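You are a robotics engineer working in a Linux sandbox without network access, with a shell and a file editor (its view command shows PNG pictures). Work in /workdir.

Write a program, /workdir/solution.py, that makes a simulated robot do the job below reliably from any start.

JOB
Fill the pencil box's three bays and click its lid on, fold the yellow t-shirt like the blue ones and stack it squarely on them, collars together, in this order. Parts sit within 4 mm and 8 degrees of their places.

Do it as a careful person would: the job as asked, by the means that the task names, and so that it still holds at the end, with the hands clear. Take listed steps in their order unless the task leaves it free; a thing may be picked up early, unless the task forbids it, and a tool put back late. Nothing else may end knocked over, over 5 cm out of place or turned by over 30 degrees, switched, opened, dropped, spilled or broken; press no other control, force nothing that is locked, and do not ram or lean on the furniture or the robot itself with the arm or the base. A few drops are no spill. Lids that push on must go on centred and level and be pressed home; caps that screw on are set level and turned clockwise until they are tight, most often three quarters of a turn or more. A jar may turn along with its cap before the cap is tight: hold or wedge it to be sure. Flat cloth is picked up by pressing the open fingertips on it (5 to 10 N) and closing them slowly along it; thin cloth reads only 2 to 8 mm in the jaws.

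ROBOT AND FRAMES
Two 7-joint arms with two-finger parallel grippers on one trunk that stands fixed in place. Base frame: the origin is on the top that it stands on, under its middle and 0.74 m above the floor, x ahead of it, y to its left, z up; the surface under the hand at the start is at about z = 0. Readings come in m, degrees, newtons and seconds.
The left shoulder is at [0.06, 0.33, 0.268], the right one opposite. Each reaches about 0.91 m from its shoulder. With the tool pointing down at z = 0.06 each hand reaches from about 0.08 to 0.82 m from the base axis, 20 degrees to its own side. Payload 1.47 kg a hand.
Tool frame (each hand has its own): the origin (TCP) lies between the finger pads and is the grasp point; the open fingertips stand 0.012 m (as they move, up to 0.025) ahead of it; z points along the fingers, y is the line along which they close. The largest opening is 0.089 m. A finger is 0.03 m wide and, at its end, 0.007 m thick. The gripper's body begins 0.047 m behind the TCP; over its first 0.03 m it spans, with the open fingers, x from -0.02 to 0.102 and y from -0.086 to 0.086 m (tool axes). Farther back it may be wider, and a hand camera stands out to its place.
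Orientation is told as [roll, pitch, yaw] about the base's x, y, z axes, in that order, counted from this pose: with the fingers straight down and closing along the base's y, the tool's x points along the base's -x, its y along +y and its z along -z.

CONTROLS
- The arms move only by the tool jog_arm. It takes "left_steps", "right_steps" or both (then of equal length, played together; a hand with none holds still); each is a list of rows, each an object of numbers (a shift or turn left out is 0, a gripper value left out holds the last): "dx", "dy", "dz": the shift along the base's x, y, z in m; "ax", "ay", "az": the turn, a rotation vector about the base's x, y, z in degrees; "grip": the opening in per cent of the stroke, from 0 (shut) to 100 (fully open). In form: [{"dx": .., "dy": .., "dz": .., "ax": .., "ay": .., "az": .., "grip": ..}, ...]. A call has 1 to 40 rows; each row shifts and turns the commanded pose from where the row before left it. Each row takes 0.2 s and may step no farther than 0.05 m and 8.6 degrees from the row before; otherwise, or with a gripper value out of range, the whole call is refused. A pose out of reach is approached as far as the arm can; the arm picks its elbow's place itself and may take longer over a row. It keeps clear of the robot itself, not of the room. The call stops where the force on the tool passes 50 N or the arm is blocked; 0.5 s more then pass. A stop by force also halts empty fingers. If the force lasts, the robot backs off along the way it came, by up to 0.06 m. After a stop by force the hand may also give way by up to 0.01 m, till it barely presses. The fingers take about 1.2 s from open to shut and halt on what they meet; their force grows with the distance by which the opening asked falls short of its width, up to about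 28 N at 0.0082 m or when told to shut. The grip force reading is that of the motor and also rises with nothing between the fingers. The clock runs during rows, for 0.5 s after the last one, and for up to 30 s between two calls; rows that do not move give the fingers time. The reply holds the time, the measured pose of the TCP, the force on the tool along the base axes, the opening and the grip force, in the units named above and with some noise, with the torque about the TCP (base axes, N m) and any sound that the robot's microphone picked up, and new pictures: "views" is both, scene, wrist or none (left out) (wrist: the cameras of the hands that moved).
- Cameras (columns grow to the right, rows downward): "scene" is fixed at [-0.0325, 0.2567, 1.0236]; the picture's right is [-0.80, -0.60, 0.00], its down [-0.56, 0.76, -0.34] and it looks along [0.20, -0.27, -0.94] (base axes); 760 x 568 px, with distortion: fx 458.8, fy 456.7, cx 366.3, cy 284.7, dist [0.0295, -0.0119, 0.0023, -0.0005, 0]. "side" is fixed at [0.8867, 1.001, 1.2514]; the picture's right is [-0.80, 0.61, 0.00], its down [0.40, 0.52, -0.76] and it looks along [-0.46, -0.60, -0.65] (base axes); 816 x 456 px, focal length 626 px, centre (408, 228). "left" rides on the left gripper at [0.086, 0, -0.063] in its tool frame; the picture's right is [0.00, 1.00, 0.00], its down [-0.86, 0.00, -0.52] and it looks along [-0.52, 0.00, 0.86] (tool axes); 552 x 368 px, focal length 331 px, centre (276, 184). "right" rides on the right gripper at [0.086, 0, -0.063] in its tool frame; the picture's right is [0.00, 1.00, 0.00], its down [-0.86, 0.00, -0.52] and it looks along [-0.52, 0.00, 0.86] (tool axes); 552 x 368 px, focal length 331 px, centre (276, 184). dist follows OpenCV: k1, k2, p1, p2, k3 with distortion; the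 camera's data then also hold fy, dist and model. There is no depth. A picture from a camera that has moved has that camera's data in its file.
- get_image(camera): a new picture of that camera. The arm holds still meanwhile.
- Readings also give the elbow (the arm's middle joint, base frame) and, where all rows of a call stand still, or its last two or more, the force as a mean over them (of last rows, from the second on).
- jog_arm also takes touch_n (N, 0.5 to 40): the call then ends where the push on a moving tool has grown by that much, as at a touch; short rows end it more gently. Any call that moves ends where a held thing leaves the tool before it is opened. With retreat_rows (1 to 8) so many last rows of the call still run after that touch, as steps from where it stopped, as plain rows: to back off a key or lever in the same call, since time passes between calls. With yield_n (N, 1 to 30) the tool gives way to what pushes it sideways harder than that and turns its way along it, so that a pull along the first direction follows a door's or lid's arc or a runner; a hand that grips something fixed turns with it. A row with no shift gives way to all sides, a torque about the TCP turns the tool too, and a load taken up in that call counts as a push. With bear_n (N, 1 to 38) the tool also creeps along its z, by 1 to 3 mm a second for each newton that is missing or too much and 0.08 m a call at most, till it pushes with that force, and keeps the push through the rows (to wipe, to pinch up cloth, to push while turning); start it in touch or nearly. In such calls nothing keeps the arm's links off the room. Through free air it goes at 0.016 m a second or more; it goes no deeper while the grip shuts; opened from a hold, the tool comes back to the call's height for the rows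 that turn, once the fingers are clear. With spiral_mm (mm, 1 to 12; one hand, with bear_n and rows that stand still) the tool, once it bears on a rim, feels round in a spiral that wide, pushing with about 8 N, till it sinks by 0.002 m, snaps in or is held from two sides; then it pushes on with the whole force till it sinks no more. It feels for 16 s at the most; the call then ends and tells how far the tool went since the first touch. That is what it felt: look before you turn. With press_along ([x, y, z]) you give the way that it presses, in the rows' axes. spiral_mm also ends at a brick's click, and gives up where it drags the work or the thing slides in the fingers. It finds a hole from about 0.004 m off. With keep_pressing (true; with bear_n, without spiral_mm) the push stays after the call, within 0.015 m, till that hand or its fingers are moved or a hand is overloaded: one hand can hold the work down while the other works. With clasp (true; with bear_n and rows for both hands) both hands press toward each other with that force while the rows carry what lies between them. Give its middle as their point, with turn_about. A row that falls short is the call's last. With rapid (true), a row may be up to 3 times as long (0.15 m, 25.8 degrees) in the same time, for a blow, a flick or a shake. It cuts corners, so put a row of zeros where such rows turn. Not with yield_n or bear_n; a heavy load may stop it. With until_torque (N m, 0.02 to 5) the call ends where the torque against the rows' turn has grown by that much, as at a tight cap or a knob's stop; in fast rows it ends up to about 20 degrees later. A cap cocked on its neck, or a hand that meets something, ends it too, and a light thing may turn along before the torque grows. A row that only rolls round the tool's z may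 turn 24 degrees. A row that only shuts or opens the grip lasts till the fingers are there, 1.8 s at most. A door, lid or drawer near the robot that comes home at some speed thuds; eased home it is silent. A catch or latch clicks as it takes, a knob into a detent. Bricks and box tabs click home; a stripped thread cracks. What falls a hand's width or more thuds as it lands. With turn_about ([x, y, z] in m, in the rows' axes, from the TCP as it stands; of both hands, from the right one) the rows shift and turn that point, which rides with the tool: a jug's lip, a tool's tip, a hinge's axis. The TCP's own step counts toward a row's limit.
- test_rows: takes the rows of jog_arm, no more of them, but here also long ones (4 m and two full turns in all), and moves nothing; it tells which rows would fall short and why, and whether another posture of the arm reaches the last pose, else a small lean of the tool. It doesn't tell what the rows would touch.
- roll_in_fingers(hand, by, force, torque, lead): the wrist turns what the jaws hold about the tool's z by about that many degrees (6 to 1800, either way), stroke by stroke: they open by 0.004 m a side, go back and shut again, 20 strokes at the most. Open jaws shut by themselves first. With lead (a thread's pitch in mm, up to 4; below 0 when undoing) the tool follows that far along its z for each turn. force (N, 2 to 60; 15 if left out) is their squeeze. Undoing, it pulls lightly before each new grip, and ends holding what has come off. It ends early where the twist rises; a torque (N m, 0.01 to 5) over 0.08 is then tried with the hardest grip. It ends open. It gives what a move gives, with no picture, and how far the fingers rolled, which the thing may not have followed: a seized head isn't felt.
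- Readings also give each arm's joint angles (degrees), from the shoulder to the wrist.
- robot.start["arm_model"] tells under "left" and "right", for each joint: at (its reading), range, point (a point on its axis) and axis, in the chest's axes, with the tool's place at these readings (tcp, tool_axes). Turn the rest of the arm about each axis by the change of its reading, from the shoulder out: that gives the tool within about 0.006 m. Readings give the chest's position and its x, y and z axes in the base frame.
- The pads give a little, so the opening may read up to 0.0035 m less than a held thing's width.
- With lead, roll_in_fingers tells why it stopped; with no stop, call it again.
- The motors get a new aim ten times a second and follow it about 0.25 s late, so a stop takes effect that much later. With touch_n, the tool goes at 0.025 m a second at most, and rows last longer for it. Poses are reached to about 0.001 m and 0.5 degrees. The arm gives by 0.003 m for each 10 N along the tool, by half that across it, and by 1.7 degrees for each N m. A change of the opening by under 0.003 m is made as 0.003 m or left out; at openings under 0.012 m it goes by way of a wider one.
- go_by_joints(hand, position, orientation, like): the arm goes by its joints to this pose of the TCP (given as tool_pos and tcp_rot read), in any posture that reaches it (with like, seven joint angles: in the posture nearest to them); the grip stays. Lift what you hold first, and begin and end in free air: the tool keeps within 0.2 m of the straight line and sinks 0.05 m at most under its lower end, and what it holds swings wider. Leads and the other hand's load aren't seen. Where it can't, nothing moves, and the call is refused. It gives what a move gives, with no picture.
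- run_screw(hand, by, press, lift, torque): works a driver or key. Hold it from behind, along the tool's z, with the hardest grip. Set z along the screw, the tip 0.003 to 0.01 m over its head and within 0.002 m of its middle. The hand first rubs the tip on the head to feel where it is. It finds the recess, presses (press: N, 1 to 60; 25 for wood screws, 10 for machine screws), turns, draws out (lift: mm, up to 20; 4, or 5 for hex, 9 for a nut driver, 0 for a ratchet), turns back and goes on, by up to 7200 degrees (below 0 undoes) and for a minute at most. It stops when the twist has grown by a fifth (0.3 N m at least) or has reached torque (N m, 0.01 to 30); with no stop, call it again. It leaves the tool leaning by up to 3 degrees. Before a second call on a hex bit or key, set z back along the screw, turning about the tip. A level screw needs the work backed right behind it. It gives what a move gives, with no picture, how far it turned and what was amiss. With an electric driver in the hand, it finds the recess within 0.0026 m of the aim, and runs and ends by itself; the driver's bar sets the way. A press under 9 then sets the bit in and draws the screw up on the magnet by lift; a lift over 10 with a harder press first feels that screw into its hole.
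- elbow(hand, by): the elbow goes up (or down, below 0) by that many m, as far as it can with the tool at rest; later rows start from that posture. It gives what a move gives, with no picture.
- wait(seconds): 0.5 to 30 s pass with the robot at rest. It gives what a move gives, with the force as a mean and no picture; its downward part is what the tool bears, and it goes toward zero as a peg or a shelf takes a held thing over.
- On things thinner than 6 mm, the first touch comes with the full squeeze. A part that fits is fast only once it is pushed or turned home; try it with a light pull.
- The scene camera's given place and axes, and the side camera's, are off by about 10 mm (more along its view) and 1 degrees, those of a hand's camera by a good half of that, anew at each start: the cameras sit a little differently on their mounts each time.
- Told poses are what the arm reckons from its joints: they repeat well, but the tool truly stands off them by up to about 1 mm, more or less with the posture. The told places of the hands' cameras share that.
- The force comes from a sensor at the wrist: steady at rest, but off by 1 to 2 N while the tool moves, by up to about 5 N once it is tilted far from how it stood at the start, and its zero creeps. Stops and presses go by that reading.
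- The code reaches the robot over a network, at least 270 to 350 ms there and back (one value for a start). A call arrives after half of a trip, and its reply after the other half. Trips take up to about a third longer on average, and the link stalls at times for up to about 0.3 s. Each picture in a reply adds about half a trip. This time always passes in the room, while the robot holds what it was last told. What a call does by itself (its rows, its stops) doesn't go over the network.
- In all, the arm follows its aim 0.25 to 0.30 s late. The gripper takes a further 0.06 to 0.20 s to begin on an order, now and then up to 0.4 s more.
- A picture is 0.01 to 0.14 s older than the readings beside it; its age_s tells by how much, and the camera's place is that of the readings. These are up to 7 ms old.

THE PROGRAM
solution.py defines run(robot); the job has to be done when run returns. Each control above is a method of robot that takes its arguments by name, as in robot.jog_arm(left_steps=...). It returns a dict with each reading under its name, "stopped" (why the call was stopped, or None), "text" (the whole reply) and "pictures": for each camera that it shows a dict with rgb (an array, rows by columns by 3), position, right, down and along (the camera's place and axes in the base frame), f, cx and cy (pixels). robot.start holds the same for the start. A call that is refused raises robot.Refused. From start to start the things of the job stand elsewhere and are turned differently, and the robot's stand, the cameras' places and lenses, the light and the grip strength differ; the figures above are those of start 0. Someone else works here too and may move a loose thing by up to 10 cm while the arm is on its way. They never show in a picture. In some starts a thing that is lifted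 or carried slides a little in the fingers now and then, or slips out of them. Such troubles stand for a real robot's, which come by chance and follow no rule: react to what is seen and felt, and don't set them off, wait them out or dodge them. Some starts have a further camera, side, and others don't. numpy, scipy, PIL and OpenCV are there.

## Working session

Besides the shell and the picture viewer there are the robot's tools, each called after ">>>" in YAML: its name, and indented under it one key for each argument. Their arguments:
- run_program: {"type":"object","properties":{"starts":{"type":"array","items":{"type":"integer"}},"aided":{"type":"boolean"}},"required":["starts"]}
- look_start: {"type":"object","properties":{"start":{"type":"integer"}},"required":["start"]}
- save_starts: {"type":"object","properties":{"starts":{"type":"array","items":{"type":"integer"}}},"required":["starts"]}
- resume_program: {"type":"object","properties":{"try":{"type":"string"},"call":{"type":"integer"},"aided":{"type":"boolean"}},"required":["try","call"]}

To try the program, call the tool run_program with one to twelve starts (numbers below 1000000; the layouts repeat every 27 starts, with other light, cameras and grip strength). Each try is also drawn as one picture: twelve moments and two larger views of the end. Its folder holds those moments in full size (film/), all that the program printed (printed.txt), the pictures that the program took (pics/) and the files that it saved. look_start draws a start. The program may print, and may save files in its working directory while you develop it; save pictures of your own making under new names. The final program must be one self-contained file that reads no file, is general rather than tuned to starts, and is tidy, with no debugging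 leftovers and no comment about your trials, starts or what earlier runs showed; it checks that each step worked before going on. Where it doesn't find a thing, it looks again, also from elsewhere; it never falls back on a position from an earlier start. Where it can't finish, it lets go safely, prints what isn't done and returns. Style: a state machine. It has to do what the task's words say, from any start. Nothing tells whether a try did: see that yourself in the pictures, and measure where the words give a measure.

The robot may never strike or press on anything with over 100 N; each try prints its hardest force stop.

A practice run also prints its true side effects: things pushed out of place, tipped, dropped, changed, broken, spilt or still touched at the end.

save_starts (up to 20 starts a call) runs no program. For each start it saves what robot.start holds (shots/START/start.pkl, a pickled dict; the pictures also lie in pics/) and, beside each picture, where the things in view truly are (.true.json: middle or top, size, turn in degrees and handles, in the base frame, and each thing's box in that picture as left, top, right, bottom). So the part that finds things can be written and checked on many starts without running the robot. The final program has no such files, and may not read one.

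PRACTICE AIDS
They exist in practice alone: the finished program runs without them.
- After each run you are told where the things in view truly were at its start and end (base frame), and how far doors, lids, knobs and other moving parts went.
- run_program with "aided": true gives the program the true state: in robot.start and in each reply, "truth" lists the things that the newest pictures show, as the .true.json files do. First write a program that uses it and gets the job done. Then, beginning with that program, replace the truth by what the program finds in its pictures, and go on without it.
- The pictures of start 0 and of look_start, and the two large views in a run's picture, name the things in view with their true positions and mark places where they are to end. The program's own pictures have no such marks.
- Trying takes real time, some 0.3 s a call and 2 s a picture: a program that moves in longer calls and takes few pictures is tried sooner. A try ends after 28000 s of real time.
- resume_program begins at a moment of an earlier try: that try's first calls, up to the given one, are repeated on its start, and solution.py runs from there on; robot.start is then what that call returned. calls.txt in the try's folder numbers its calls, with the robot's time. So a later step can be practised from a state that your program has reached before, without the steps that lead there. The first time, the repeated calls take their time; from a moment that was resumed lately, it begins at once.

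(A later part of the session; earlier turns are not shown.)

```bash
cd /workdir && cat src/40_desk.py
```

```text
# ---------------------------------------------------------------- filling and closing the pencil box

def holding_pose(item, xy, side, lean, bottom):
    """The tool's pose when it holds an item at a point, with the item's underside at the height bottom."""
    drawn_back = np.interp(item.span, [0.035, 0.05, 0.065, 0.089], [-0.001, 0.001, 0.004, 0.011])
    return tip_pose(at_height(xy, bottom + item.grip_height - drawn_back), side, (heading(side) * lean).T)


class Desk:
    """Knows where the school things lie, and moves them."""
    HOVER, CARRY, CANT = 0.075, 0.04, np.radians(38)

    def __init__(self, rig, bench, board):
        self.rig, self.bench, self.board = rig, bench, board
        self.box = self.overview = None
        self.places = {}
        self.hands = []  # those whose cameras are calibrated
        self.seated, self.closed = set(), False
        self.foiled = {}  # the grips that have failed, and where their items lay then
        self.askew = Counter()  # how often each item was seen to lie the wrong way up
        self.holding = None  # the plan of the hand that holds something

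    def ground(self, xy, margin=0.0):
        """The height of what things lie on at a point; the board counts as larger by the margin."""
        if self.box and (np.abs(self.box.into(xy)) < BOX_HALF).all():
            return FLOOR_HEIGHT
        return BOARD.height if BOARD.distance(self.board, xy) < margin else 0.0

    # looking

    def locate(self, view, item, near, within):
        """The place of an item near a point, be it on top of another one, or None. Patches of the shirts don't count."""
        for raised in (0.0, 0.02):
            for place in sightings(view, item, near, within, lambda xy: self.ground(xy) + raised):
                if all(segment_distance(at_height(place.xy, 0.0), a, b) > radius + 0.04 for a, b, radius in self.rig.heaps.values()):
                    return place
        return None

    def tints_bay(self, view, item):
        top = grid_points(bay_of(item, self.box), (item.length / 2, item.width / 2), 0.001)
        return view.sample(view.mask(item.colour), at_height(top, FLOOR_HEIGHT + item.height)).mean() > 0.06

    def is_in_bay(self, item, place, slack=0.0035):
        """Whether an item at a place has its coloured stretch where that belongs in the bay, either way round."""
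        band, bay = (np.mean(item.band), 0), bay_of(item, self.box)
        return any(same_place(Place(place.out(band), place.angle), Place(bay.out(np.multiply(band, way)), bay.angle), slack, 3400 * slack)
                   for way in (1, -1))

    def shows_in_bay(self, view, item):
        """Whether a close picture shows the item in its bay; in glare, some of its colour there has to do."""
        bay = bay_of(item, self.box)
        seen = self.locate(view, item, bay.xy, 0.13)
        self.places[item.name] = seen or bay
        return self.is_in_bay(item, seen) if seen else self.tints_bay(view, item)

    def set_box(self, box):
        """A filled box looks much the same either way round, so it keeps the nearer heading."""
        self.box = Place(box.xy, self.box.angle + wrap(box.angle - self.box.angle, np.pi)) if self.seated else box

    def note(self, view, box, within):
        """Remember the items that a wide picture shows, and the box if it shows; a hidden box goes with its lid. Gives their names."""
        found = {item.name: place for item in ITEMS + [LID] if (place := self.locate(view, item, self.board.xy, within))}
        if box:
            self.set_box(box)
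            self.seated -= {item.name for item in ITEMS if item.name in found and not self.is_in_bay(item, found[item.name], 0.015)}
        elif self.closed and LID.name in found:
            self.set_box(found[LID.name])
        self.places.update(found)
        return set(found) | ({"pencil box"} if box else set())

    def search(self, names):
        """Look over the bench from one place after another till the named things have shown."""
        missing = set(names)
        for offset in ((0, -0.05), (0, -0.18), (0, 0.16), (-0.16, 0), (0.18, -0.05), (0.3, 0.2)):
            try:
                view = look(self.rig, ring(self.board.out(offset), 0.2), 0.45)
            except Refusal:
                continue
            if offset == (0, -0.05) or not self.overview:
                self.overview, self.board = view, find_board(view, self.board.xy) or self.board
            missing -= self.note(view, find_box(view, self.board.xy, 0.34), 0.45)
            if not missing:
                return
        missing -= self.note(self.rig.picture("scene"), None, 0.8)
        if missing:
            raise Setback("nowhere to be seen: " + ", ".join(sorted(missing)))

    def calibrate(self, hand):
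        """Find how the hand's camera sits. Only hands for which that works out handle the school things."""
        views, radial = [], angle_of(self.box.xy - self.rig.arms[hand].shoulder[:2])
        for distance, slant, side in ((0.34, 0, -1.6), (0.25, 0.3, -0.5), (0.25, -0.3, 0.6), (0.2, 0, 1.6)):
            try:
                views.append(look(self.rig, box_outline(self.box), distance, [hand],
                                  slant=heading(radial + np.pi / 2) * slant, side=radial + np.pi + side))
            except Refusal:
                continue
        mounting, agreeing = find_mounting(views or [self.rig.picture(hand)], self.box.xy)
        if agreeing >= 3:
            self.rig.mountings[hand] = mounting
            self.hands.append(hand)

    def close_look(self, hand, item):
        """Find just where an item lies. Gives whether it lies the right way up."""
        old, upright = self.places.pop(item.name), False
        for slant in SLANTS:
            view = look(self.rig, at_height(item.footprint(old), item.height), 0.17 + 0.3 * item.length, [hand], slant=slant)
            if place := self.locate(view, item, old.xy, 0.13):
                self.places.setdefault(item.name, place)
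                if upright := is_upright(view, item, place, self.ground(place.xy) + item.height):
                    break
        if item.name not in self.places or not same_place(self.places[item.name], old, 0.025, 180):
            raise Setback("the %s is no longer where it was" % item.name)
        return upright

    def box_by_filling(self, view):
        """The place of the full box as the three items in it tell it, or None."""
        seen = [self.locate(view, item, self.box.xy, 0.13) for item in ITEMS]
        if not all(seen):
            return None
        angle = self.box.angle + wrap(seen[-1].angle - self.box.angle, np.pi)
        middles = np.array([place.xy - bay_of(item, Place((0, 0), angle)).xy for item, place in zip(ITEMS, seen)])
        return Place(middles.mean(0), angle) if np.ptp(middles, axis=0).max() < 0.006 else None

    def look_at_box(self, hand, slants=SLANTS):
        old, views = self.box, []
        for slant in slants:
            views.append(look(self.rig, box_outline(old), 0.2, [hand], slant=slant))
            unmoved, shares = fit_box(views[-1], old)
            box = unmoved if self.seated and shares.sum() > 8 else find_box(views[-1], old.xy, 0.04)
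            if box and np.linalg.norm(box.xy - old.xy) < 0.03:
                self.set_box(box)
                return views[-1]
        for view in views:
            if box := self.box_by_filling(view):
                self.set_box(box)
                return view
        self.search(["pencil box"])
        raise Setback("the pencil box is no longer where it was")

    def misplaced(self):
        """The names of the items that looks from above don't show in their bays."""
        unproven = ITEMS
        for first in range(len(SLANTS)):
            view = self.look_at_box(self.hands[0], SLANTS[first:] + SLANTS[:first])
            unproven = [item for item in unproven if not self.shows_in_bay(view, item)]
            if not unproven:
                break
        return {item.name for item in unproven}

    # planning

    def plan_move(self, hand, item, target, cant=0.0):
        """A way to take an item from where it lies till the hand is at a place, canted toward that place's y.

        The poses are: over the item, at it, lifted, over the target, at it, and withdrawn.
        The tags hold the camera's side and the tool's lean."""
        source = item.held_at(self.places[item.name])
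        flips, leans = (g.ravel() for g in np.meshgrid([0, np.pi], np.linspace(-1, 1, 9) * item.most_lean))
        sides = source.angle + flips
        spots = source.xy - (heading(sides) * leans).T * 0.1
        first = (*holding_pose(item, spots, sides, leans, self.HOVER), 12 * np.abs(leans), np.column_stack([sides, leans]))

        def at_source(bottom, back):
            return lambda pose, tag: (*holding_pose(item, source.xy - heading(tag[0]) * tag[1] * back, tag[:1], tag[1], bottom),
                                      np.zeros(1), tag[None])

        def over_target(pose, tag):
            turned = target.angle + np.array([0, np.pi])
            positions, axes = holding_pose(item, [target.xy] * 2, turned, tag[1], self.CARRY)
            return positions, turn3(at_height(heading(target.angle) * -cant, 0)) @ axes, 0.1 * np.abs(wrap(turned - tag[0])), [tag] * 2

        stages = [at_source(0.0, 0.0), at_source(self.CARRY, 0.06), over_target,
                  shifted(UP * (0.005 - self.CARRY)), shifted(UP * (self.HOVER - 0.005))]
        self.rig.cargo = item.overhang
        plan = self.rig.plan(hand, first, stages)
        if not plan or plan.cost > 2.2 + 4 * cant:
            plan = self.rig.plan(hand, first, stages, width=40, wild=60) or plan
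        self.rig.cargo = 0.0
        return plan

    def best_hand(self, item, target, cant=0.0):
        plans = [plan for hand in self.hands if (plan := self.plan_move(hand, item, target, cant))]
        return min(plans, key=lambda plan: plan.cost).hand if plans else None

    def others(self, item):
        return [other for other in ITEMS + [LID] if other.name != item.name and other.name in self.places]

    def gaps(self, item, spots):
        """How far spots lie from the box, the robot's posts and all the items but this one."""
        return np.min([LID.distance(self.box, spots)] + [other.distance(self.places[other.name], spots) for other in self.others(item)]
                      + [segment_distance(at_height(spots, 0.0), a, b) - radius for a, b, radius in self.rig.posts()], 0)

    def room(self, item, spots):
        """The same, and how far they lie from the board, the bench's edges and where a post or a heap hinders a hand."""
        along, back = np.moveaxis(self.bench.into(spots), -1, 0)
        tall = [segment_distance(at_height(spots, 0.05), a, b) - radius - 0.07
                for a, b, radius in self.rig.posts() + list(self.rig.heaps.values())]
        return np.min([self.gaps(item, spots), BOARD.distance(self.board, spots), along, back, BENCH[2, 1] - back] + tall, 0)

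    def free_places(self, item, cant):
        """Bare, level places for a hand with an item in it, nearest to the box first. A canted hand needs room beside them."""
        spots, places = grid_points(Place(self.box.xy, self.bench.angle), 0.4, 0.025).reshape(-1, 2), []
        needed = grid_points(Place((0, 0), 0), (item.overhang + 0.018, item.span / 2 + 0.02 * (1 + cant)), 0.01).reshape(-1, 2)
        for angle in self.bench.angle + np.radians([0, 90, 180, 270]):
            free = self.room(item, spots[:, None] + needed @ turn2(angle).T).min(1) > 0
            free &= self.gaps(item, spots + heading(angle + np.pi / 2) * 0.13 * cant) > 0.08 * cant
            places += [Place(spot, angle) for spot in spots[free]]
        places = sorted(places, key=lambda place: np.linalg.norm(place.xy - self.box.xy))[:260]
        return places[::1 + len(places) // 10]

    def outline(self, item):
        return outline_points(item.footprint(self.places[item.name]), 0.005)[0]

    def crowding(self, item):
        """The share of the ground under the fingertips, opened for an item, that other things take up."""
        spots = list(product(np.linspace(-0.015, 0.015, 7), np.outer([1, -1], item.span / 2 + np.array([0.002, 0.006, 0.01])).ravel()))
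        return (self.gaps(item, item.held_at(self.places[item.name]).out(spots)) <= 0).mean()

    def is_covered(self):
        return LID.distance(self.box, self.outline(LID)).min() < 0.003

    def is_foiled(self, item):
        return item in self.foiled and same_place(self.foiled[item], self.places[item.name], 0.008, 10)

    def lies_handy(self, item):
        """Whether an item lies level and clear of other things."""
        middle, outline = self.ground(self.places[item.name].xy), self.outline(item)
        return max(self.ground(point, 0.003) for point in outline) == middle and self.gaps(item, outline).min() > 0 >= self.crowding(item)

    # handling

    def feel_down(self, hand, depth, force=3.0, step=0.0015):
        """Lower the hand till it touches. Gives how far it sank before the touch."""
        height = self.rig.pose(hand)[0][2]
        self.rig.shift(hand, -UP * depth, step, touch_n=force)
        return height - self.rig.pose(hand)[0][2]

    def feel_top(self, hand, highest, force=3.0):
        """The height of what lies under the shut fingertips; they come back up afterwards."""
        rig, start = self.rig, self.rig.pose(hand)
        rig.grip(hand, 0.0)
        rig.shift(hand, UP * (highest + 0.003 - tip_height(rig.pose(hand))))
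        self.feel_down(hand, highest - 0.008, force)
        top = tip_height(rig.pose(hand))
        rig.follow(hand, [start])
        return top

    def lies_down(self, hand, item):
        """Feel whether the item under a hand lies on its bay's floor; if it stands proud, it is first pressed down gently."""
        return any(item.height - 0.002 < self.feel_top(hand, item.height + 0.02, force) - FLOOR_HEIGHT < item.width + 0.002
                   for force in (3.0, 12.0))

    def check_held(self, hand, item):
        if not -0.005 < self.rig.width(hand) - item.span < 0.0035:
            raise Setback("the %s is not properly in the fingers" % item.name)

    def hover(self, plan, item):
        """Bring the hand near an item. Till the fingers hold it, this grip counts as one that fails."""
        self.rig.take_up([plan])
        self.foiled[item] = self.places[item.name]
        self.rig.settle_on(plan.hand, plan.poses[0])

    def pick(self, plan, item, bottom, play, least_bite):
        """Take up an item whose underside is at the height bottom, and carry it over its target."""
        rig, hand, bite = self.rig, plan.hand, item.height - item.grip_height
        rig.grip(hand, item.span + play)
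        rig.settle_on(hand, raised(plan.poses[1], bottom + bite + 0.012))
        if self.feel_down(hand, bite + 0.012, 4.0, 0.003) < least_bite + 0.012:
            raise Setback("something is in the way of the fingers at the %s" % item.name)
        self.holding = plan
        rig.jog({hand: [grip_row(item.span - 0.001), grip_row(0.0), {}]})
        self.check_held(hand, item)
        unhindered(rig.follow(hand, [raised(plan.poses[1], max(bottom + 0.005, 0.03)), plan.poses[2]], 0.015))
        stopped = rig.follow(hand, [plan.poses[3]], 0.021)["stopped"]
        self.check_held(hand, item)
        if stopped:
            rig.unreached[hand].append(plan.postures[0])
            raise Setback(stopped)
        self.foiled.clear()

    def let_go(self, plan, item):
        """Open the fingers and go up. A canted hand only loosens them as it sweeps on, so that the upper one tips the item over."""
        rig, hand, closing = self.rig, plan.hand, plan.poses[-1][1][:, 1]
        self.holding = None
        if abs(closing[2]) < 0.1:
            rig.jog({hand: [{"dz": 0.0007}, grip_row(item.span + 0.006), {}]})
        else:
            rig.shift(hand, at_height(closing * closing[2] * -0.08, 0.002), 0.004, opening=rig.width(hand) + 0.0035)
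        rig.shift(hand, UP * (plan.poses[-1][0][2] - rig.pose(hand)[0][2]), 0.02)

    def set_down(self):
        """Put what a hand still holds back where it was taken."""
        plan, self.holding = self.holding, None
        if plan and self.rig.width(plan.hand) > 0.005:
            position, axes = self.rig.pose(plan.hand)
            if np.linalg.norm((position - plan.poses[1][0])[:2]) > 0.02:
                self.rig.follow(plan.hand, [(at_height(position, plan.poses[2][0][2]), axes), raised(plan.poses[1], self.CARRY)], 0.02)
            self.feel_down(plan.hand, tip_height(self.rig.pose(plan.hand)), 3.0, 0.004)
            self.rig.grip(plan.hand, self.rig.width(plan.hand) + 0.008)

    def make_room(self, item):
        """Lay an item aside, or else what it lies against; on the bare table it can also be drawn away."""
        outline = self.outline(item)
        neighbours = [other for other in self.others(item)
                      if other.name not in self.seated and other.distance(self.places[other.name], outline).min() < 0.02]
        if any(self.lay_aside(thing) for thing in [item] + neighbours):
            return
        self.foiled.clear()
        if self.ground(self.places[item.name].xy):
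            raise Setback("no hand can take the %s" % item.name)
        self.pull_away(item)

    def pull_away(self, item):
        """With the shut fingertips on an item, draw it to where it has more room."""
        place, outline = self.places[item.name], self.outline(item)

        def merit(shift):
            swept = outline + np.outer([0.25, 0.5, 0.75, 1], shift)[:, None]
            overlap = np.minimum(self.gaps(item, swept), BOARD.distance(self.board, swept))
            return np.minimum(self.room(item, swept), 0.03).sum() + 20 * np.minimum(overlap, 0).sum()

        end = place.xy + max(heading(place.angle + np.radians(np.arange(0, 360, 15))).T * 0.045, key=merit)
        action = Action(self.rig, [Stroke(place.xy, place.angle, [(end, item.height, 0.0, None)], 1.0, height=item.height)])
        action.approach().descend(0.0, [0.03])
        self.feel_down(action.hands[0], 0.034, 2.0, 0.003)
        action.slide(2.5, 0.008)

    def lay_aside(self, item):
        """Put an item on a bare place with one of the three grips that have most room. False if none of them is left to try."""
        grips = sorted(item.grips[1:], key=self.crowding)
        return sum(map(self.is_foiled, grips)) < 3 and any(self.take_aside(grip) for grip in grips if not self.is_foiled(grip))

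    def take_aside(self, item, cant=0.0):
        """Take an item to the nearest bare place to which a hand can bring it. False if there is none."""
        for target in self.free_places(item, cant):
            if hand := self.best_hand(item, target, cant):
                self.foiled[item] = self.places[item.name]
                self.close_look(hand, item)
                if plan := self.plan_move(hand, item, target, cant):
                    self.move_by_feel(plan, item)
                return True
        return False

    def move_by_feel(self, plan, item):
        self.hover(plan, item)
        unhindered(self.rig.follow(plan.hand, [raised(plan.poses[1], item.height + 0.04)], opening=0.0))
        self.pick(plan, item, max(self.feel_top(plan.hand, item.height + 0.036) - item.height - 0.002, 0), 0.012, 0.004)
        del self.places[item.name]
        self.feel_down(plan.hand, self.CARRY + 0.01, 3.0, 0.002)
        self.let_go(plan, item)

    def lower_into_box(self, plan, item):
        """Lower the held item past the box's rims, feeling round a little where it catches on them."""
        for offset in ((0, 0), (0, 1.4), (0, -1.4), (1.6, 0), (-1.6, 0), (0, 2.8), (0, -2.8), (3.4, 0), (-3.4, 0), *SQUARE * 2):
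            position, axes = raised(plan.poses[4], RIM_HEIGHT + 0.01)
            self.rig.settle_on(plan.hand, (position + at_height(turn2(self.box.angle) @ offset / 1000, 0.0), axes))
            self.check_held(plan.hand, item)
            if (depth := self.feel_down(plan.hand, 0.0255, 3.0, 0.001)) > 0.0172:
                return True
            self.rig.shift(plan.hand, UP * depth)
        return False

    def put_on_box(self, item):
        """Take an item to its place in or on the box and let go of it there. Gives the hand, which stays over it.

        An item that can't be taken squarely as it lies is only brought to a better place or rolled over; that gives None."""
        hand = None if self.is_foiled(item) else self.best_hand(item, bay_of(item, self.box))
        if not hand:
            return self.make_room(item)
        self.foiled[item] = self.places[item.name]
        upright = self.close_look(hand, item)
        self.look_at_box(hand)
        place, bay = self.places[item.name], bay_of(item, self.box)
        self.askew[item] += not upright
        plan = self.plan_move(hand, item, bay)
        is_home = item is not LID and self.is_in_bay(item, place, 0.005) and (upright or self.askew[item] > 1)
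        if not plan or not (is_home or self.lies_handy(item)):
            return self.make_room(item)
        if not upright and not is_home and self.askew[item] < 8 and self.take_aside(item, self.CANT):
            return None
        self.hover(plan, item)
        if is_home:
            unhindered(self.rig.follow(hand, [raised(plan.poses[1], self.HOVER)]))
            return hand
        if not same_place(self.locate(self.rig.picture(hand), item, place.xy, 0.13) or place, place, 0.006, 12):
            raise Setback("the %s is no longer where it was" % item.name)
        self.pick(plan, item, self.ground(place.xy), 0.008, item.height - item.grip_height - 0.002)
        if not self.lower_into_box(plan, item):
            self.rig.follow(hand, [plan.poses[3], plan.poses[2]], 0.02)
            raise Setback("the %s did not go into its place" % item.name)
        self.places[item.name] = bay
        self.let_go(plan, item)
        return hand

    def press_lid(self, along):
        """Press on the lid with shut fingertips. Gives the height of its top afterwards."""
        rig = self.rig
        action = Action(rig, [Stroke(self.box.out((along, 0)), self.box.angle, [], 1.5, height=CLOSED_HEIGHT)])
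        action.approach().descend(0.0, [0.014])
        hand = action.hands[0]
        if self.feel_down(hand, 0.022, 3.0, 0.002) > 0.02:
            raise Setback("the lid is no longer where it was")
        action.jog([{}] * 10, bear_n=30, press_along=DOWN)
        rig.shift(hand, UP * (CLOSED_HEIGHT + 0.01 - tip_height(rig.pose(hand))))
        self.feel_down(hand, 0.016, 2.0, 0.001)
        top = tip_height(rig.pose(hand))
        action.withdraw(action.last)
        return top
```

```bash
cd /workdir && cat src/70_job.py src/60_laundry.py
```

```text
# ---------------------------------------------------------------- the state machine

class Job:
    """Each state is a method that does or checks one step and gives the name of the next state."""
    GOALS = ["fill the pencil box", "click its lid on", "fold the yellow t-shirt", "stack it squarely on the blue ones"]
    # For each state: the goal that it serves, how often it may be entered, and the state that follows a setback in it.
    STATES = {"survey": (0, 3, "survey"),
              "overview": (0, 36, "overview"),
              "calibrate": (0, 3, "overview"),
              "fill": (0, 44, "overview"),
              "check_bays": (0, 12, "overview"),
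              "cover": (1, 10, "overview"),
              "find_lid": (1, 4, "find_lid"),
              "press": (1, 6, "find_lid"),
              "find_pile": (2, 2, "find_pile"),
              "fetch": (2, 6, "fetch"),
              "spread": (2, 5, "spread"),
              "smooth": (2, 8, "smooth"),
              "fold_sides": (2, 10, "fold_sides"),
              "fold_half": (2, 4, "fold_sides"),
              "line_up": (3, 9, "line_up"),
              "stack": (3, 4, "square_up"),
              "square_up": (3, 5, "square_up")}

    def __init__(self, robot):
        self.rig = Rig(robot)
        self.visits = Counter()
        self.desk = self.laundry = None

    def run(self):
        state, trouble = "survey", "the step has no effect"
        while state != "done":
            goal, limit, fallback = self.STATES[state]
            self.visits[state] += 1
            if self.visits[state] > limit:
                print("Not done: %s (%s: %s)." % ("; ".join(self.GOALS[goal:]), state, trouble))
                break
            try:
                state = getattr(self, state)()
            except (Setback, ValueError, IndexError, TypeError) as setback:
                state, trouble = fallback, setback
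                self.make_safe()

    def make_safe(self):
        """Put down what is held, and take the hands off the work."""
        for step in ([self.desk.set_down] if self.desk else []) + [self.rig.lift_off]:
            with suppress(Setback):
                step()

    # the room

    def survey(self):
        rig = self.rig
        for hand in HANDS:
            if self.visits["survey"] > 1:
                rig.shift(hand, (rig.arms[hand].shoulder + (0.25, 0, 0.05) - rig.pose(hand)[0]) / 2)
            rig.grip(hand, WIDE_OPEN)
            rig.mountings[hand] = fit_fingers([rig.picture(hand)])[0]
        scene = rig.picture("scene")
        board, heap = find_board(scene), find_heap(scene, None)
        if not board or heap is None:
            raise Setback("the scene camera does not show the work")
        bench = find_bench([scene], Place(board.out((-0.2, -0.27)), board.angle))
        rig.walls, rig.heaps["shirt"] = walls_round(bench), heap_capsule(heap)
        self.desk, self.laundry = Desk(rig, bench, board), Laundry(rig, heap)
        return "overview"

    def refit_bench(self, views):
        self.desk.bench = find_bench(views, self.desk.bench)
        self.rig.walls = walls_round(self.desk.bench)

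    def overview(self):
        """Find the school things: at first, once the hands' cameras are calibrated, and whenever they may have moved."""
        desk = self.desk
        desk.search({item.name for item in ITEMS + [LID]} - desk.seated | (set() if desk.box else {"pencil box"}))
        self.refit_bench([desk.overview])
        return "fill" if len(desk.hands) == 2 or desk.hands and self.visits["calibrate"] > 1 else "calibrate"

    def calibrate(self):
        for hand in HANDS:
            if hand not in self.desk.hands:
                self.desk.calibrate(hand)
        return "overview"

    # the pencil box

    def fill(self):
        item = next((item for item in ITEMS if item.name not in self.desk.seated), None)
        if not item:
            return "check_bays"
        hand = self.desk.put_on_box(item)
        if not hand:
            return "overview"
        if not self.desk.lies_down(hand, item):
            raise Setback("the %s does not lie down in its bay" % item.name)
        self.desk.seated.add(item.name)
        return "fill"

    def check_bays(self):
        if self.desk.is_covered():
            self.desk.make_room(LID)
            return "overview"
        self.desk.seated -= self.desk.misplaced()
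        return "cover" if len(self.desk.seated) == len(ITEMS) else "fill"

    def cover(self):
        self.desk.closed = False
        return "press" if self.desk.put_on_box(LID) else "overview"

    def find_lid(self):
        self.desk.search([LID.name])
        return "press" if same_place(self.desk.places[LID.name], self.desk.box, 0.008, 8) else "overview"

    def press(self):
        """The lid is home if it has clicked and is down, or if it is down from end to end."""
        self.desk.closed, self.rig.heard, down = True, "", []
        for along in (0.0, 0.04, -0.04):
            down.append(abs(self.desk.press_lid(along) - CLOSED_HEIGHT) < 0.0025)
            if down[-1] and "snap" in self.rig.heard:
                return "find_pile"
        return "find_pile" if all(down) else "cover"

    # the shirt

    def find_pile(self):
        self.refit_bench([self.desk.overview, self.laundry.find_pile(self.desk.bench)])
        self.laundry.choose_bed(self.desk.bench)
        return "fetch"

    def fetch(self):
        return "fetch" if self.laundry.fetch() else "spread"

    def spread(self):
        self.laundry.spread()
        return "smooth"

    def smooth(self):
        laundry = self.laundry
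        shape = laundry.see_spread()
        laundry.frame = shape.body(laundry.frame)
        if not shape.is_spread(laundry.frame):
            return "spread"
        if shape.is_flat(shape.aligned(laundry.frame)):
            return "fold_sides"
        laundry.lift_by_hem(shape, high=self.visits["smooth"] > 1)
        return "smooth"

    def fold_sides(self):
        return "fold_sides" if self.laundry.fold_side() else "fold_half"

    def fold_half(self):
        self.laundry.fold_half()
        return "line_up"

    def line_up(self):
        laundry = self.laundry
        laundry.look_at_pile(laundry.pile.xy)
        laundry.see_packet(0.0)
        return "line_up" if laundry.line_up() else "stack"

    def stack(self):
        self.laundry.stack()
        return "square_up"

    def square_up(self):
        laundry = self.laundry
        if laundry.misfit() > SQUARE_ENOUGH:
            if not laundry.reaches_pile():
                return "line_up"
            laundry.tug()
            return "square_up"
        neat = np.abs(laundry.size - PILE_SIZE).max() < 0.025
        print("Done." if neat else "Not done: the yellow t-shirt lies on the blue ones, but is not folded to their size.")
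        return "done"


def run(robot):
    Job(robot).run()


# ---------------------------------------------------------------- folding and stacking the yellow shirt

class Laundry:
    """Knows where the yellow shirt and the pile lie, and works on the shirt.

    The shirt is folded on the bed: a stretch of the bench that both hands reach. Where the robot stands between the bed
    and the pile, the folded shirt passes through a gate between the mast and an arm's column."""

    def __init__(self, rig, heap):
        self.rig, self.middle = rig, heap
        self.bench = self.gate = self.bed = self.pile = self.frame = self.size = None

    def choose_bed(self, bench):
        self.bench = bench
        mast, column = bench.into((0, 0))[0], self.rig.arms["right"].shoulder[:2]
        self.gate = Place(column * 0.43, angle_of(column) + np.pi / 2) if mast > BENCH[1, 0] / 2 else None
        away, back, angle = (-0.51, 0.55, -15) if self.gate else (0.585, 0.535, 188)
        self.frame = self.bed = Place(bench.out((mast + away, back)), bench.angle + np.radians(angle))

    # looking

    def see(self, outline, distance, z=0.004):
        """The shirt's shape, expected within an outline; looked for from other places if it doesn't show whole."""
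        shape, points = None, at_height(outline, z)
        for slant in SLANTS:
            try:
                shape = Shape(look(self.rig, points, distance, slant=slant), points.mean(0), z)
                self.middle = shape.middle
                if shape.whole:
                    break
            except Setback:
                self.middle = find_heap(self.rig.picture("scene"), self.middle)
            points, distance = points + at_height(self.middle, z) - points.mean(0), min(distance + 0.08, 0.56)
        if not shape:
            raise Setback("the yellow shirt is nowhere to be seen")
        return shape

    def see_spread(self):
        return self.see(self.frame.out(SHIRT * 1.04 - (0.01, 0)), 0.53)

    def see_packet(self, ground):
        """Look at the folded shirt. Its frame is now at its middle, headed toward the collar."""
        shape = self.see(ring(self.frame.xy, 0.165), 0.36, ground + 0.012)
        self.frame, self.size = shape.packet(self.frame)
        return shape

    def set_pile(self, pile):
        self.pile = pile
        self.rig.heaps["pile"] = (*at_height(pile.out([(-0.06, 0), (0.06, 0)]), -0.1), 0.17)

    def look_at_pile(self, near):
        """A picture that shows the whole pile near a point, or None."""
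        for slant in SLANTS[:1] + SLANTS:
            view = look(self.rig, ring(near, 0.17, PILE_HEIGHT), 0.36, slant=slant)
            points = blue_cloth(view, near)
            if points is None:
                break
            if pile := pile_place(points):
                self.set_pile(pile)
                return view
            near = points.mean(0)
        return None

    def find_pile(self, bench):
        """Look where the scene camera shows blue cloth, and then along the bench. Gives a picture of the pile."""
        hints = [points.mean(0) for points in self.rig.picture("scene").blobs("blue", PILE_HEIGHT, step=0.004) if len(points) > 1200]
        for near in hints + list(bench.out(list(product((1.0, 0.6, 0.2), (0.2, 0.55))))):
            with suppress(Refusal):
                if view := self.look_at_pile(near):
                    return view
        raise Setback("the blue shirts are nowhere to be seen")

    # handling

    def work(self, strokes, halts=()):
        action = Action(self.rig, strokes).approach()
        action.pinch(0.027)
        action.carry(0.027, halts=halts)

    def fetch(self):
        """Drag the heap to the middle of the bed, turned so that each hand has one of its ends. False if it is there already."""
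        shape = self.see(ring(self.middle, 0.16), 0.38, 0.02)
        via, goal, turn = ((0.21, -0.02), (0.33, 0.09), 0.0) if self.gate else ((0.282, 0.133), (0.26, 0), -1.05)
        via, goal = self.bed.out([via, goal])
        self.rig.heaps["shirt"] = heap_capsule(shape.middle)
        if np.linalg.norm(shape.middle - goal) < 0.07:
            return False
        left = min(np.linalg.norm(shape.middle - goal) / np.linalg.norm(via - goal), 1)
        way = [(goal + (via - goal) * left, 0.03, 0.0, UPRIGHT), (goal, 0.03, turn * left, UPRIGHT)]
        action = Action(self.rig, [Stroke(shape.middle, self.bench.angle + 0.35, way, 1.5, height=0.03, hover=0.11)]).approach()
        action.descend(0.06, (0.02, 0.0))
        action.shut([grip_row(0.0)])
        action.carry(0.06, step=0.03, trailing=0)
        self.middle, self.rig.heaps["shirt"] = goal, heap_capsule(goal)
        return True

    def spread(self):
        """Open the heap out by the two corners that lie farthest apart: the cuffs."""
        corners = self.see(ring(self.middle, 0.16), 0.38).corners()
        if len(corners) < 2:
            raise Setback("the heap shows no corners to take it by")
        ends = max(product(corners, repeat=2), key=lambda pair: np.linalg.norm(pair[0].xy - pair[1].xy))
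        ends = sorted(ends, key=lambda end: -self.bed.into(end.xy)[1])
        self.work([spreading(end, side, self.bed) for end, side in zip(ends, SIDES)])
        self.rig.heaps.pop("shirt", None)
        self.frame = self.bed

    def lift_by_hem(self, shape, high):
        frame = self.frame
        fold = min(shape.tip(frame, (1, 0), (0.3, 0), 0.07)[0], frame.into(self.bed.out((0.39, 0)))[0])
        corners = [shape.hem_corner(frame, side) for side in SIDES]
        self.work(hem_lift(frame, corners, fold, self.bed, HIGH_LIFT if high else LOW_LIFT), () if high else (1, 2, 3, 4))
        self.frame = self.bed

    def fold_side(self):
        """Fold in what stands out at one side. False if both sides are in."""
        shape = self.see_spread()
        self.frame = frame = shape.aligned(self.frame)
        for side in SIDES:
            corners = (shape.hem_corner(frame, side), 0.006), (shape.cuff_corner(frame, side), 0.035)
            if strokes := [side_fold(frame, point, trail) for point, trail in corners if point[1] * side > 0.1 + 0.05 * point[0]]:
                self.work(strokes)
                return True
        return False

    def fold_half(self):
        shape = self.see(self.frame.out(list(product((-0.02, 0.45), (-0.12, 0.12)))), 0.45, 0.008)
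        self.frame = frame = shape.aligned(self.frame)
        line = shape.collar(frame)[:, 0].mean() - 0.245
        self.work([half_fold(frame, shape.shoulder_corner(frame, side), line) for side in SIDES])
        self.frame = Place(frame.out((line - 0.035, 0)), frame.angle + np.pi)

    def line_up(self):
        """Slide the folded shirt to where the way onto the pile begins. False if it is there already."""
        lane, distance = (self.gate, 0.24) if self.gate else (self.pile, 0.3)
        goal = Place(lane.out((distance, 0)), lane.angle)
        turn = wrap(goal.angle - self.frame.angle)
        if abs(turn) < 0.1 and np.linalg.norm(goal.xy - self.frame.xy) < 0.018:
            return False
        way = [(goal.out((-0.03, 0)), 0.01, turn, None)]
        action = Action(self.rig, [Stroke(self.frame.out((-0.03, 0)), self.frame.angle, way, 0.8, height=0.01)]).approach()
        action.descend(WIDE_OPEN, (0.02, 0.003, -0.008))
        action.slide(4)
        self.frame = goal
        return True

    def stack(self):
        action = Action(self.rig, [towing(self.frame, self.size[0], self.pile, self.gate)]).approach()
        action.scoop(heading(self.frame.angle))
        action.carry(0.04, step=0.035)
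        self.frame = self.pile

    def misfit(self):
        """Look at the shirt on the pile. Gives how far its corners are from lying square and centred, at the most."""
        points = blue_cloth(self.see_packet(PILE_HEIGHT).view, self.pile.xy)
        if points is not None:
            bounds = np.percentile(self.pile.into(points), [1, 99], axis=0)
            self.set_pile(Place(self.pile.out((bounds - np.clip(bounds, -PILE_SIZE / 2, PILE_SIZE / 2)).sum(0)), self.pile.angle))
        corners = SQUARE * self.size / 2
        return np.abs(self.pile.into(self.frame.out(corners)) - corners).max()

    def reaches_pile(self):
        return (np.abs(self.pile.into(self.frame.out((0.03 - self.size[0] / 2, 0)))) < PILE_SIZE / 2 + (0.0, 0.02)).all()

    def tug(self):
        action = Action(self.rig, [tugging(self.frame, self.size, self.pile)]).approach()
        action.pinch(0.045, 5)
        action.carry(0.04, step=0.025)
        self.frame = self.pile
```

```bash
cd /workdir && sed -n 258,276p src/20_arm.py; cat src/25_stroke.py src/55_folds.py; cat /tmp/t2.py; cat mock2.py
```

```text
            beam = [(cost[k], beam[parent[k]][1] + [(positions[k], axes[k])], beam[parent[k]][2] + [q[k]], tags[k])
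                    for k in varied_best(cost, q, width if len(cost) > len(beam) else len(beam))]
        if not beam:
            return None
        cost, poses, postures, _ = beam[0]
        return Plan(hand, poses, list(self.arms[hand].nearer_twin(np.array(postures), self.joints(hand))), cost)

    def headroom(self, hand, q, floor):
        """How far the moving parts stay over the floor height and off the heaps on the table."""
        arm = self.arms[hand]
        balls, radii = arm.balls(q)[:, arm.links > 1], arm.radii[arm.links > 1]
        gap = balls[..., 2] - floor
        for a, b, radius in self.heaps.values():
            gap = np.minimum(gap, segment_distance(balls, a, b) - radius)
        return (gap - radii).min(1)

    def gaps(self, hand, q, floor):
        other = self.joints(other_hand(hand))
        return np.array([self.clearance(hand, q, other).min(), self.headroom(hand, q, floor).min()])


# ---------------------------------------------------------------- ways for a hand that works on cloth

TIP = 0.024  # how far nearly shut fingertips stand ahead of the TCP
SCOOP = 0.02  # how far a hand moves in while it scoops up an edge
UPRIGHT = np.zeros(2)
DOWN = [0, 0, -1]


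def tip_pose(point, side, lean):
    """The pose that puts the lowest corner of the fingertips on a point."""
    axes = tool_axes(side, lean)
    corner = -0.013 * np.clip(axes[..., 2, 0] / 0.2, -1, 1)[..., None] * axes[..., 0]
    return point - axes[..., 2] * TIP - corner, axes


def tip_height(pose):
    position, axes = pose
    return position[2] + axes[2, 2] * (TIP + 0.001) - 0.014 * abs(axes[2, 0])


def raised(pose, by):
    return pose[0] + UP * by, pose[1]


def shifted(offset):
    return lambda pose, tag: ((pose[0] + offset)[None], pose[1][None], np.zeros(1), tag[None])


def withdrawn(pose, tag):
    """A stage that draws the fingers out of the cloth, backward and up."""
    return shifted(UP * 0.045 - pose[1][:, 2] * 0.03)(pose, tag)


def carried(point, turn, wish, shoulder):
    """A stage that takes the fingertips to a point, turned and leaned since the pinch as wished or as reach demands.

    With no wish, both fingertips stay level. A tag is (camera side and tilt at the pinch, present lean)."""
    outward = angle_of(point - shoulder)
    spread = [heading(outward + a) * np.radians(size) for size, angles in
              ((0, [0]), (18, np.arange(6) * 1.047), (33, np.arange(8) * 0.785), (47, [0, 0.6, -0.6, 1.3, -1.3]),
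               (62, [0, 0.5, -0.5]), (78, [0, 0.35, -0.35])) for a in angles]

    def stage(pose, tag):
        side, tilt, lean = tag[0] + turn, tag[1], tag[2:]
        ridge, across = heading(side), heading(side + np.pi / 2)
        if wish is None:
            change = np.radians([0, 12, -12, 24, -24, 36, -36])
            leans, cost = np.outer(np.clip(tilt + change, -0.85, 0.85), ridge), np.abs(change)
        else:
            best = wish + ridge * tilt
            leans = np.array(spread + [lean, (best + lean) / 2] + [best + across * f for f in (0, -0.3, 0.3, -0.6, 0.6)])
            cost = ((leans - best) ** 2).sum(1) + 0.2 * ((leans - lean) ** 2).sum(1) + 2 * ((leans - best) @ ridge) ** 2
        near = np.linalg.norm(leans - lean, axis=1) < 1.0
        tags = np.hstack([np.tile(tag[:2], (near.sum(), 1)), leans[near]])
        return (*tip_pose(point, np.full(len(tags), side), leans[near]), cost[near], tags)
    return stage


class Stroke:
    """Take hold of cloth at a point, with the fingers' flats along the angle ridge, and carry it through waypoints.

    A waypoint is (point, height, turn since the pinch, wished lean since the pinch). slack is how far the fingers may
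    be turned from the ridge, and lean is wished at the pinch. The poses of a plan are: over the cloth, on it,
    just lifted, one for each waypoint, and withdrawn."""

    def __init__(self, point, ridge, waypoints, slack=0.25, lean=UPRIGHT, height=0.0, hover=0.07):
        self.point, self.ridge, self.waypoints = point, ridge, waypoints
        self.slack, self.lean, self.height, self.hover = slack, lean, height, hover

    def plan(self, rig, hand, count, others=None, **effort):
        """The hand rests at its last waypoint till count of them are over."""
        turns = np.linspace(-1, 1, 3 + 2 * int(self.slack / 0.45)) if self.slack else [0.0]
        turn, flip, tilt = (g.ravel() for g in np.meshgrid(turns, [0, np.pi], np.radians(np.arange(-48, 49, 12))))
        sides = self.ridge + turn * self.slack + flip
        leans = (heading(sides) * tilt).T
        cost = (0.3 + self.slack) * turn ** 2 + 3.0 * ((leans - self.lean) ** 2).sum(1)
        first = (*tip_pose(at_height(self.point, self.height + self.hover), sides, leans), cost,
                 np.column_stack([sides, tilt, leans]))
        stages = [shifted(-UP * self.hover), shifted(UP * 0.012)]
        stages += [carried(at_height(point, height), turn, wish, rig.arms[hand].shoulder)
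                   for point, height, turn, wish in self.waypoints]
        stages += [shifted(0 * UP)] * (count - len(self.waypoints))
        return rig.plan(hand, first, stages + [withdrawn], others, **effort)


def plan_strokes(rig, strokes):
    """Plans for one stroke, or for two that are made together; the cheapest way to share them out is taken."""
    count = max(len(stroke.waypoints) for stroke in strokes)
    for effort in ({"width": 24, "wild": 10}, {"width": 70, "wild": 30}):
        alone = {(k, hand): stroke.plan(rig, hand, count, **effort) for k, stroke in enumerate(strokes) for hand in HANDS}
        options = []
        for (k, hand), lead in alone.items():
            if lead and len(strokes) == 1:
                options.append([lead])
            elif lead and alone[1 - k, other_hand(hand)]:
                options.append([lead, strokes[1 - k].plan(rig, other_hand(hand), count, lead.postures, **effort)][::1 - 2 * k])
        options = [plans for plans in options if all(plans)]
        if options:
            return min(options, key=lambda plans: sum(plan.cost for plan in plans))
    raise Refusal("the hands cannot reach the work as it lies")


class Action:
    """The making of one stroke, or of two together."""

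    def __init__(self, rig, strokes):
        self.rig, self.plans = rig, plan_strokes(rig, strokes)
        self.hands, self.last = [plan.hand for plan in self.plans], len(self.plans[0].poses) - 1

    def jog(self, rows, **options):
        return self.rig.jog({hand: rows for hand in self.hands}, **options)

    def follow(self, indices, step):
        return self.rig.jog(self.rig.rows({plan.hand: [plan.poses[k] for k in indices] for plan in self.plans}, step), most=16)

    def approach(self):
        self.rig.take_up(self.plans)
        return self

    def descend(self, opening, heights):
        """Bring the opened fingers down through these heights over the work."""
        self.jog([grip_row(opening)])
        ways = {plan.hand: [raised(plan.poses[1], z) for z in heights] for plan in self.plans}
        unhindered(self.rig.jog(self.rig.rows(ways)))

    def shut(self, rows, **options):
        self.jog(rows, **options)
        if min(self.rig.width(hand) for hand in self.hands) < 0.001:
            self.break_off(0.04)
            raise Setback("the fingers took no cloth")

    def pinch(self, opening, force=7):
        self.descend(opening, (0.016, 0.006, 0.002))
        self.shut([{}, {}, grip_row(0.0)], bear_n=force, press_along=DOWN)

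    def scoop(self, inward):
        """Take a thick edge: one finger stays where it bears on the cloth, and the other one sweeps the edge up to it."""
        self.descend(0.05, (0.03, 0.015, 0.008))
        dx, dy = inward * SCOOP / 3
        self.shut([{}, {}] + [dict(grip_row(opening), dx=dx, dy=dy) for opening in (0.035, 0.02, 0.0)], bear_n=7, press_along=DOWN)

    def carry(self, opening, step=0.048, halts=(), trailing=1):
        """Take the held cloth through the waypoints, resting at some, and open the fingers before the trailing ones.

        If a hand loses its cloth on the way up, or is hindered, the cloth is laid back."""
        summit = np.argmax([tip_height(pose) for pose in self.plans[0].poses[:-1]])
        first = 2
        for last in [3 + halt for halt in halts] + [self.last - 1 - trailing]:
            leg = range(first, last + 1)
            stopped = self.follow(leg, step)["stopped"]
            if stopped:
                at = min(leg, key=lambda k: np.linalg.norm(self.plans[0].poses[k][0] - self.rig.pose(self.hands[0])[0]))
                if at < summit or "left the tool" not in stopped or len(self.hands) == 1:
                    if max(self.rig.width(hand) for hand in self.hands) > 0.001:
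                        self.follow(range(max(at - 1, 2), 1, -1), 0.035)
                    self.break_off(opening)
                    raise Setback(stopped)
                self.follow(range(at, last + 1), step)
            first = last + 1
        self.jog([grip_row(opening)])
        self.withdraw(first)

    def break_off(self, opening):
        self.jog([grip_row(opening)])
        self.jog([{"dz": 0.025}] * 2)

    def withdraw(self, first):
        for begin in (first, self.last, self.last):
            if not self.follow(range(begin, self.last + 1), 0.03)["stopped"]:
                return

    def slide(self, force, step=0.03):
        """Bear down on the work and take it along through the waypoints."""
        rows = self.rig.rows({plan.hand: plan.poses[3:-1] for plan in self.plans}, step,
                             {plan.hand: plan.poses[1] for plan in self.plans})
        self.rig.jog({hand: [{}] + rows[hand] for hand in rows}, most=24, bear_n=force, press_along=DOWN)
        self.withdraw(self.last)


# ---------------------------------------------------------------- the strokes that fold a shirt
# The fingers open before the last waypoint of each, so that the cloth runs out of them and lies down flat.

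# Ways up for the hem, as (distance past the fold in the shirt's top, height). The low one leaves the sleeves lying.
LOW_LIFT = [(-0.2, 0.14), (-0.05, 0.24), (0.03, 0.25), (-0.02, 0.305)]
HIGH_LIFT = [(-0.29, 0.15), (-0.13, 0.3), (0.01, 0.39), (-0.09, 0.325)]
SQUARE_ENOUGH = 0.018
BITE = 0.026  # how much of the folded edge the fingers take
CLIMB, TOW_LEAN = [(0.13, 0.11), (0.0, 0.11)], 0.75


def spreading(cuff, side, bed):
    """Lift a cuff's corner till the shirt hangs free, then lay the shirt down on the bed, hem first."""
    inward = bed.angle - side * np.pi / 2
    turn, start = wrap(inward - cuff.angle), cuff.out((0.019, 0))
    track = [(bed.out((x, side * y)), z, turn, UPRIGHT) for x, y, z in
             ((0.04, 0.217, 0.41), (0.075, 0.232, 0.32), (0.21, 0.232, 0.17), (0.345, 0.232, 0.014), (0.345, 0.24, 0.02))]
    return Stroke(start, cuff.angle + np.pi / 2, [((2 * start + track[0][0]) / 3, 0.28, turn / 2, UPRIGHT)] + track, 0.5, hover=0.12)


def hem_lift(frame, corners, fold, bed, way):
    """Hang the shirt up by its hem, so that its top falls flat, and lay it back on the bed."""
    half = np.linalg.norm(corners[0] - corners[1]) / 2
    strokes = []
    for (x, y), side in zip(corners, SIDES):
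        up = [(frame.out((fold + dx, y)), z) for dx, z in way]
        down = [(bed.out((to, side * (half + out))), z) for to, out, z in
                ((0.21, 0, 0.26), (0.11, 0, 0.15), (0.045, 0, 0.06), (0.018, 0, 0.012), (0, 0.015, 0.014))]
        strokes.append(Stroke(frame.out((x, y)), frame.angle + side * 0.7, [(*point, 0.0, UPRIGHT) for point in up + down], 0.35))
    return strokes


def arch(frame, start, end, rise, lean, last_height, trail):
    """Waypoints that swing a point of the cloth over a fold line; the fingers come to point back at the fold."""
    start, end = frame.out([start, end])
    half, back = np.linalg.norm(start - end) / 2, unit(start - end)
    return [(start + (end - start) * f, 0.012 + (last_height - 0.012) * f + half * rise * h, 0.0, back * lean * f)
            for f, h in ((0.2, 0.65), (0.5, 1.0), (0.8, 0.6), (1.0, 0.0))] + [(end - back * trail, last_height + 0.002, 0.0, back * lean)]


def side_fold(frame, point, trail):
    """Fold a point of the shirt's side over the crease, which runs a little inward toward the hem."""
    side = np.sign(point[1])
    crease = Place((0, side * 0.088), side * 0.04)
    end = crease.out(crease.into(point) * (1, -1))
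    return Stroke(frame.out(point), frame.angle + side * 0.1, arch(frame, point, end, 0.75, 0.8, 0.014 + 0.022 * point[0], trail),
                  0.25 + point[0])


def half_fold(frame, point, line):
    """Take a shoulder over a line to the hem, and so much farther that the fold is drawn tight and the sleeves stay inside."""
    (x, y), drag = point, 0.085
    way = arch(frame, (x + drag, y), (2 * line - x + drag, y), 0.65, 0.6, 0.024, 0.035)
    way[0] = frame.out((x + 0.015, y)), 0.17, 0.0, UPRIGHT
    return Stroke(frame.out(point), frame.angle + np.pi / 2, way, lean=heading(frame.angle - np.pi / 2) * 0.35 * np.sign(y))


def towing(frame, length, pile, gate):
    """Draw the folded shirt by its folded edge up onto the pile, from the collars' end; if there is a gate, through that."""
    turn, ahead, back = wrap(pile.angle - frame.angle), heading(frame.angle) * 0.3, heading(pile.angle) * TOW_LEAN
    start = frame.out((BITE - SCOOP - length / 2, 0))
    way = [(start, 0.055, 0.0, ahead)]
    if gate:
        turn += 0.1
        way += [(gate.out((0.02, 0)), 0.1, 0.0, ahead), ((gate.out((-0.1, 0)) + pile.out((0.17, 0))) / 2, 0.12, turn / 2, ahead),
                (pile.out((0.1, 0)), 0.12, turn, back), (pile.out((0.0, 0)), 0.11, turn, back)]
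    else:
        turn += 0.06
        way += [(pile.out((x, 0)), z, turn, back) for x, z in CLIMB]
    way += [(pile.out((x - length / 2, 0)), PILE_HEIGHT + z, turn, back) for x, z in ((0.021, 0.018), (-0.004, 0.022))]
    return Stroke(start, frame.angle + np.pi / 2, way, 0.0)


def tugging(frame, size, pile):
    """Draw the folded shirt square on the pile, by the point of its rim that has farthest to go outward."""
    rim, normals = outline_points(SQUARE * (size / 2 - 0.022), 0.045)
    ways = frame.into(pile.out(rim)) - rim
    usable = (normals[:, 0] < 0.5) & (np.abs(pile.into(frame.out(rim))) < PILE_SIZE / 2 - 0.015).all(1)
    k = np.argmax((ways * normals).sum(1) + np.linalg.norm(ways, axis=1) / 2 + usable)
    turn, height = wrap(pile.angle - frame.angle), PILE_HEIGHT + 0.018
    way = [(pile.out(rim[k] + normals[k] * out), height, turn, UPRIGHT) for out in (0.0, 0.016)]
    return Stroke(frame.out(rim[k]), frame.angle + angle_of(normals[k]) + np.pi / 2, way, 0.2, height=PILE_HEIGHT + 0.004)
import sys,os,time,glob
os.environ['START']='1'
sys.path.insert(0,'/workdir/tools')
import numpy as np
from mock import Mock
G={'__name__':'sol'}; exec(open('/workdir/solution.py').read(),G)
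seen=set()
for d in sorted(glob.glob('/workdir/runs/0[23][0-9]_start*'))[::-1]:
    s=int(d.split('start')[-1].split('_')[0])%27; f=sorted(glob.glob(d+'/state_*_fill.pkl'))
    if s in seen or not f: continue
    try: job=G['resume'](Mock(s,G),f[0])
    except Exception as e: continue
    seen.add(s); k=job.desk; out=[]
    if not hasattr(job.rig,'unreached'): job.rig.unreached={h:[] for h in G['HANDS']}
    for it in G['ITEMS']+[G['LID']]:
        out.append([(lambda p:p and round(p.cost,1))(k.plan_move(h,it,G['bay_of'](it,k.box))) for h in G['HANDS']])
    print(s,out)cat: mock2.py: No such file or directory
```

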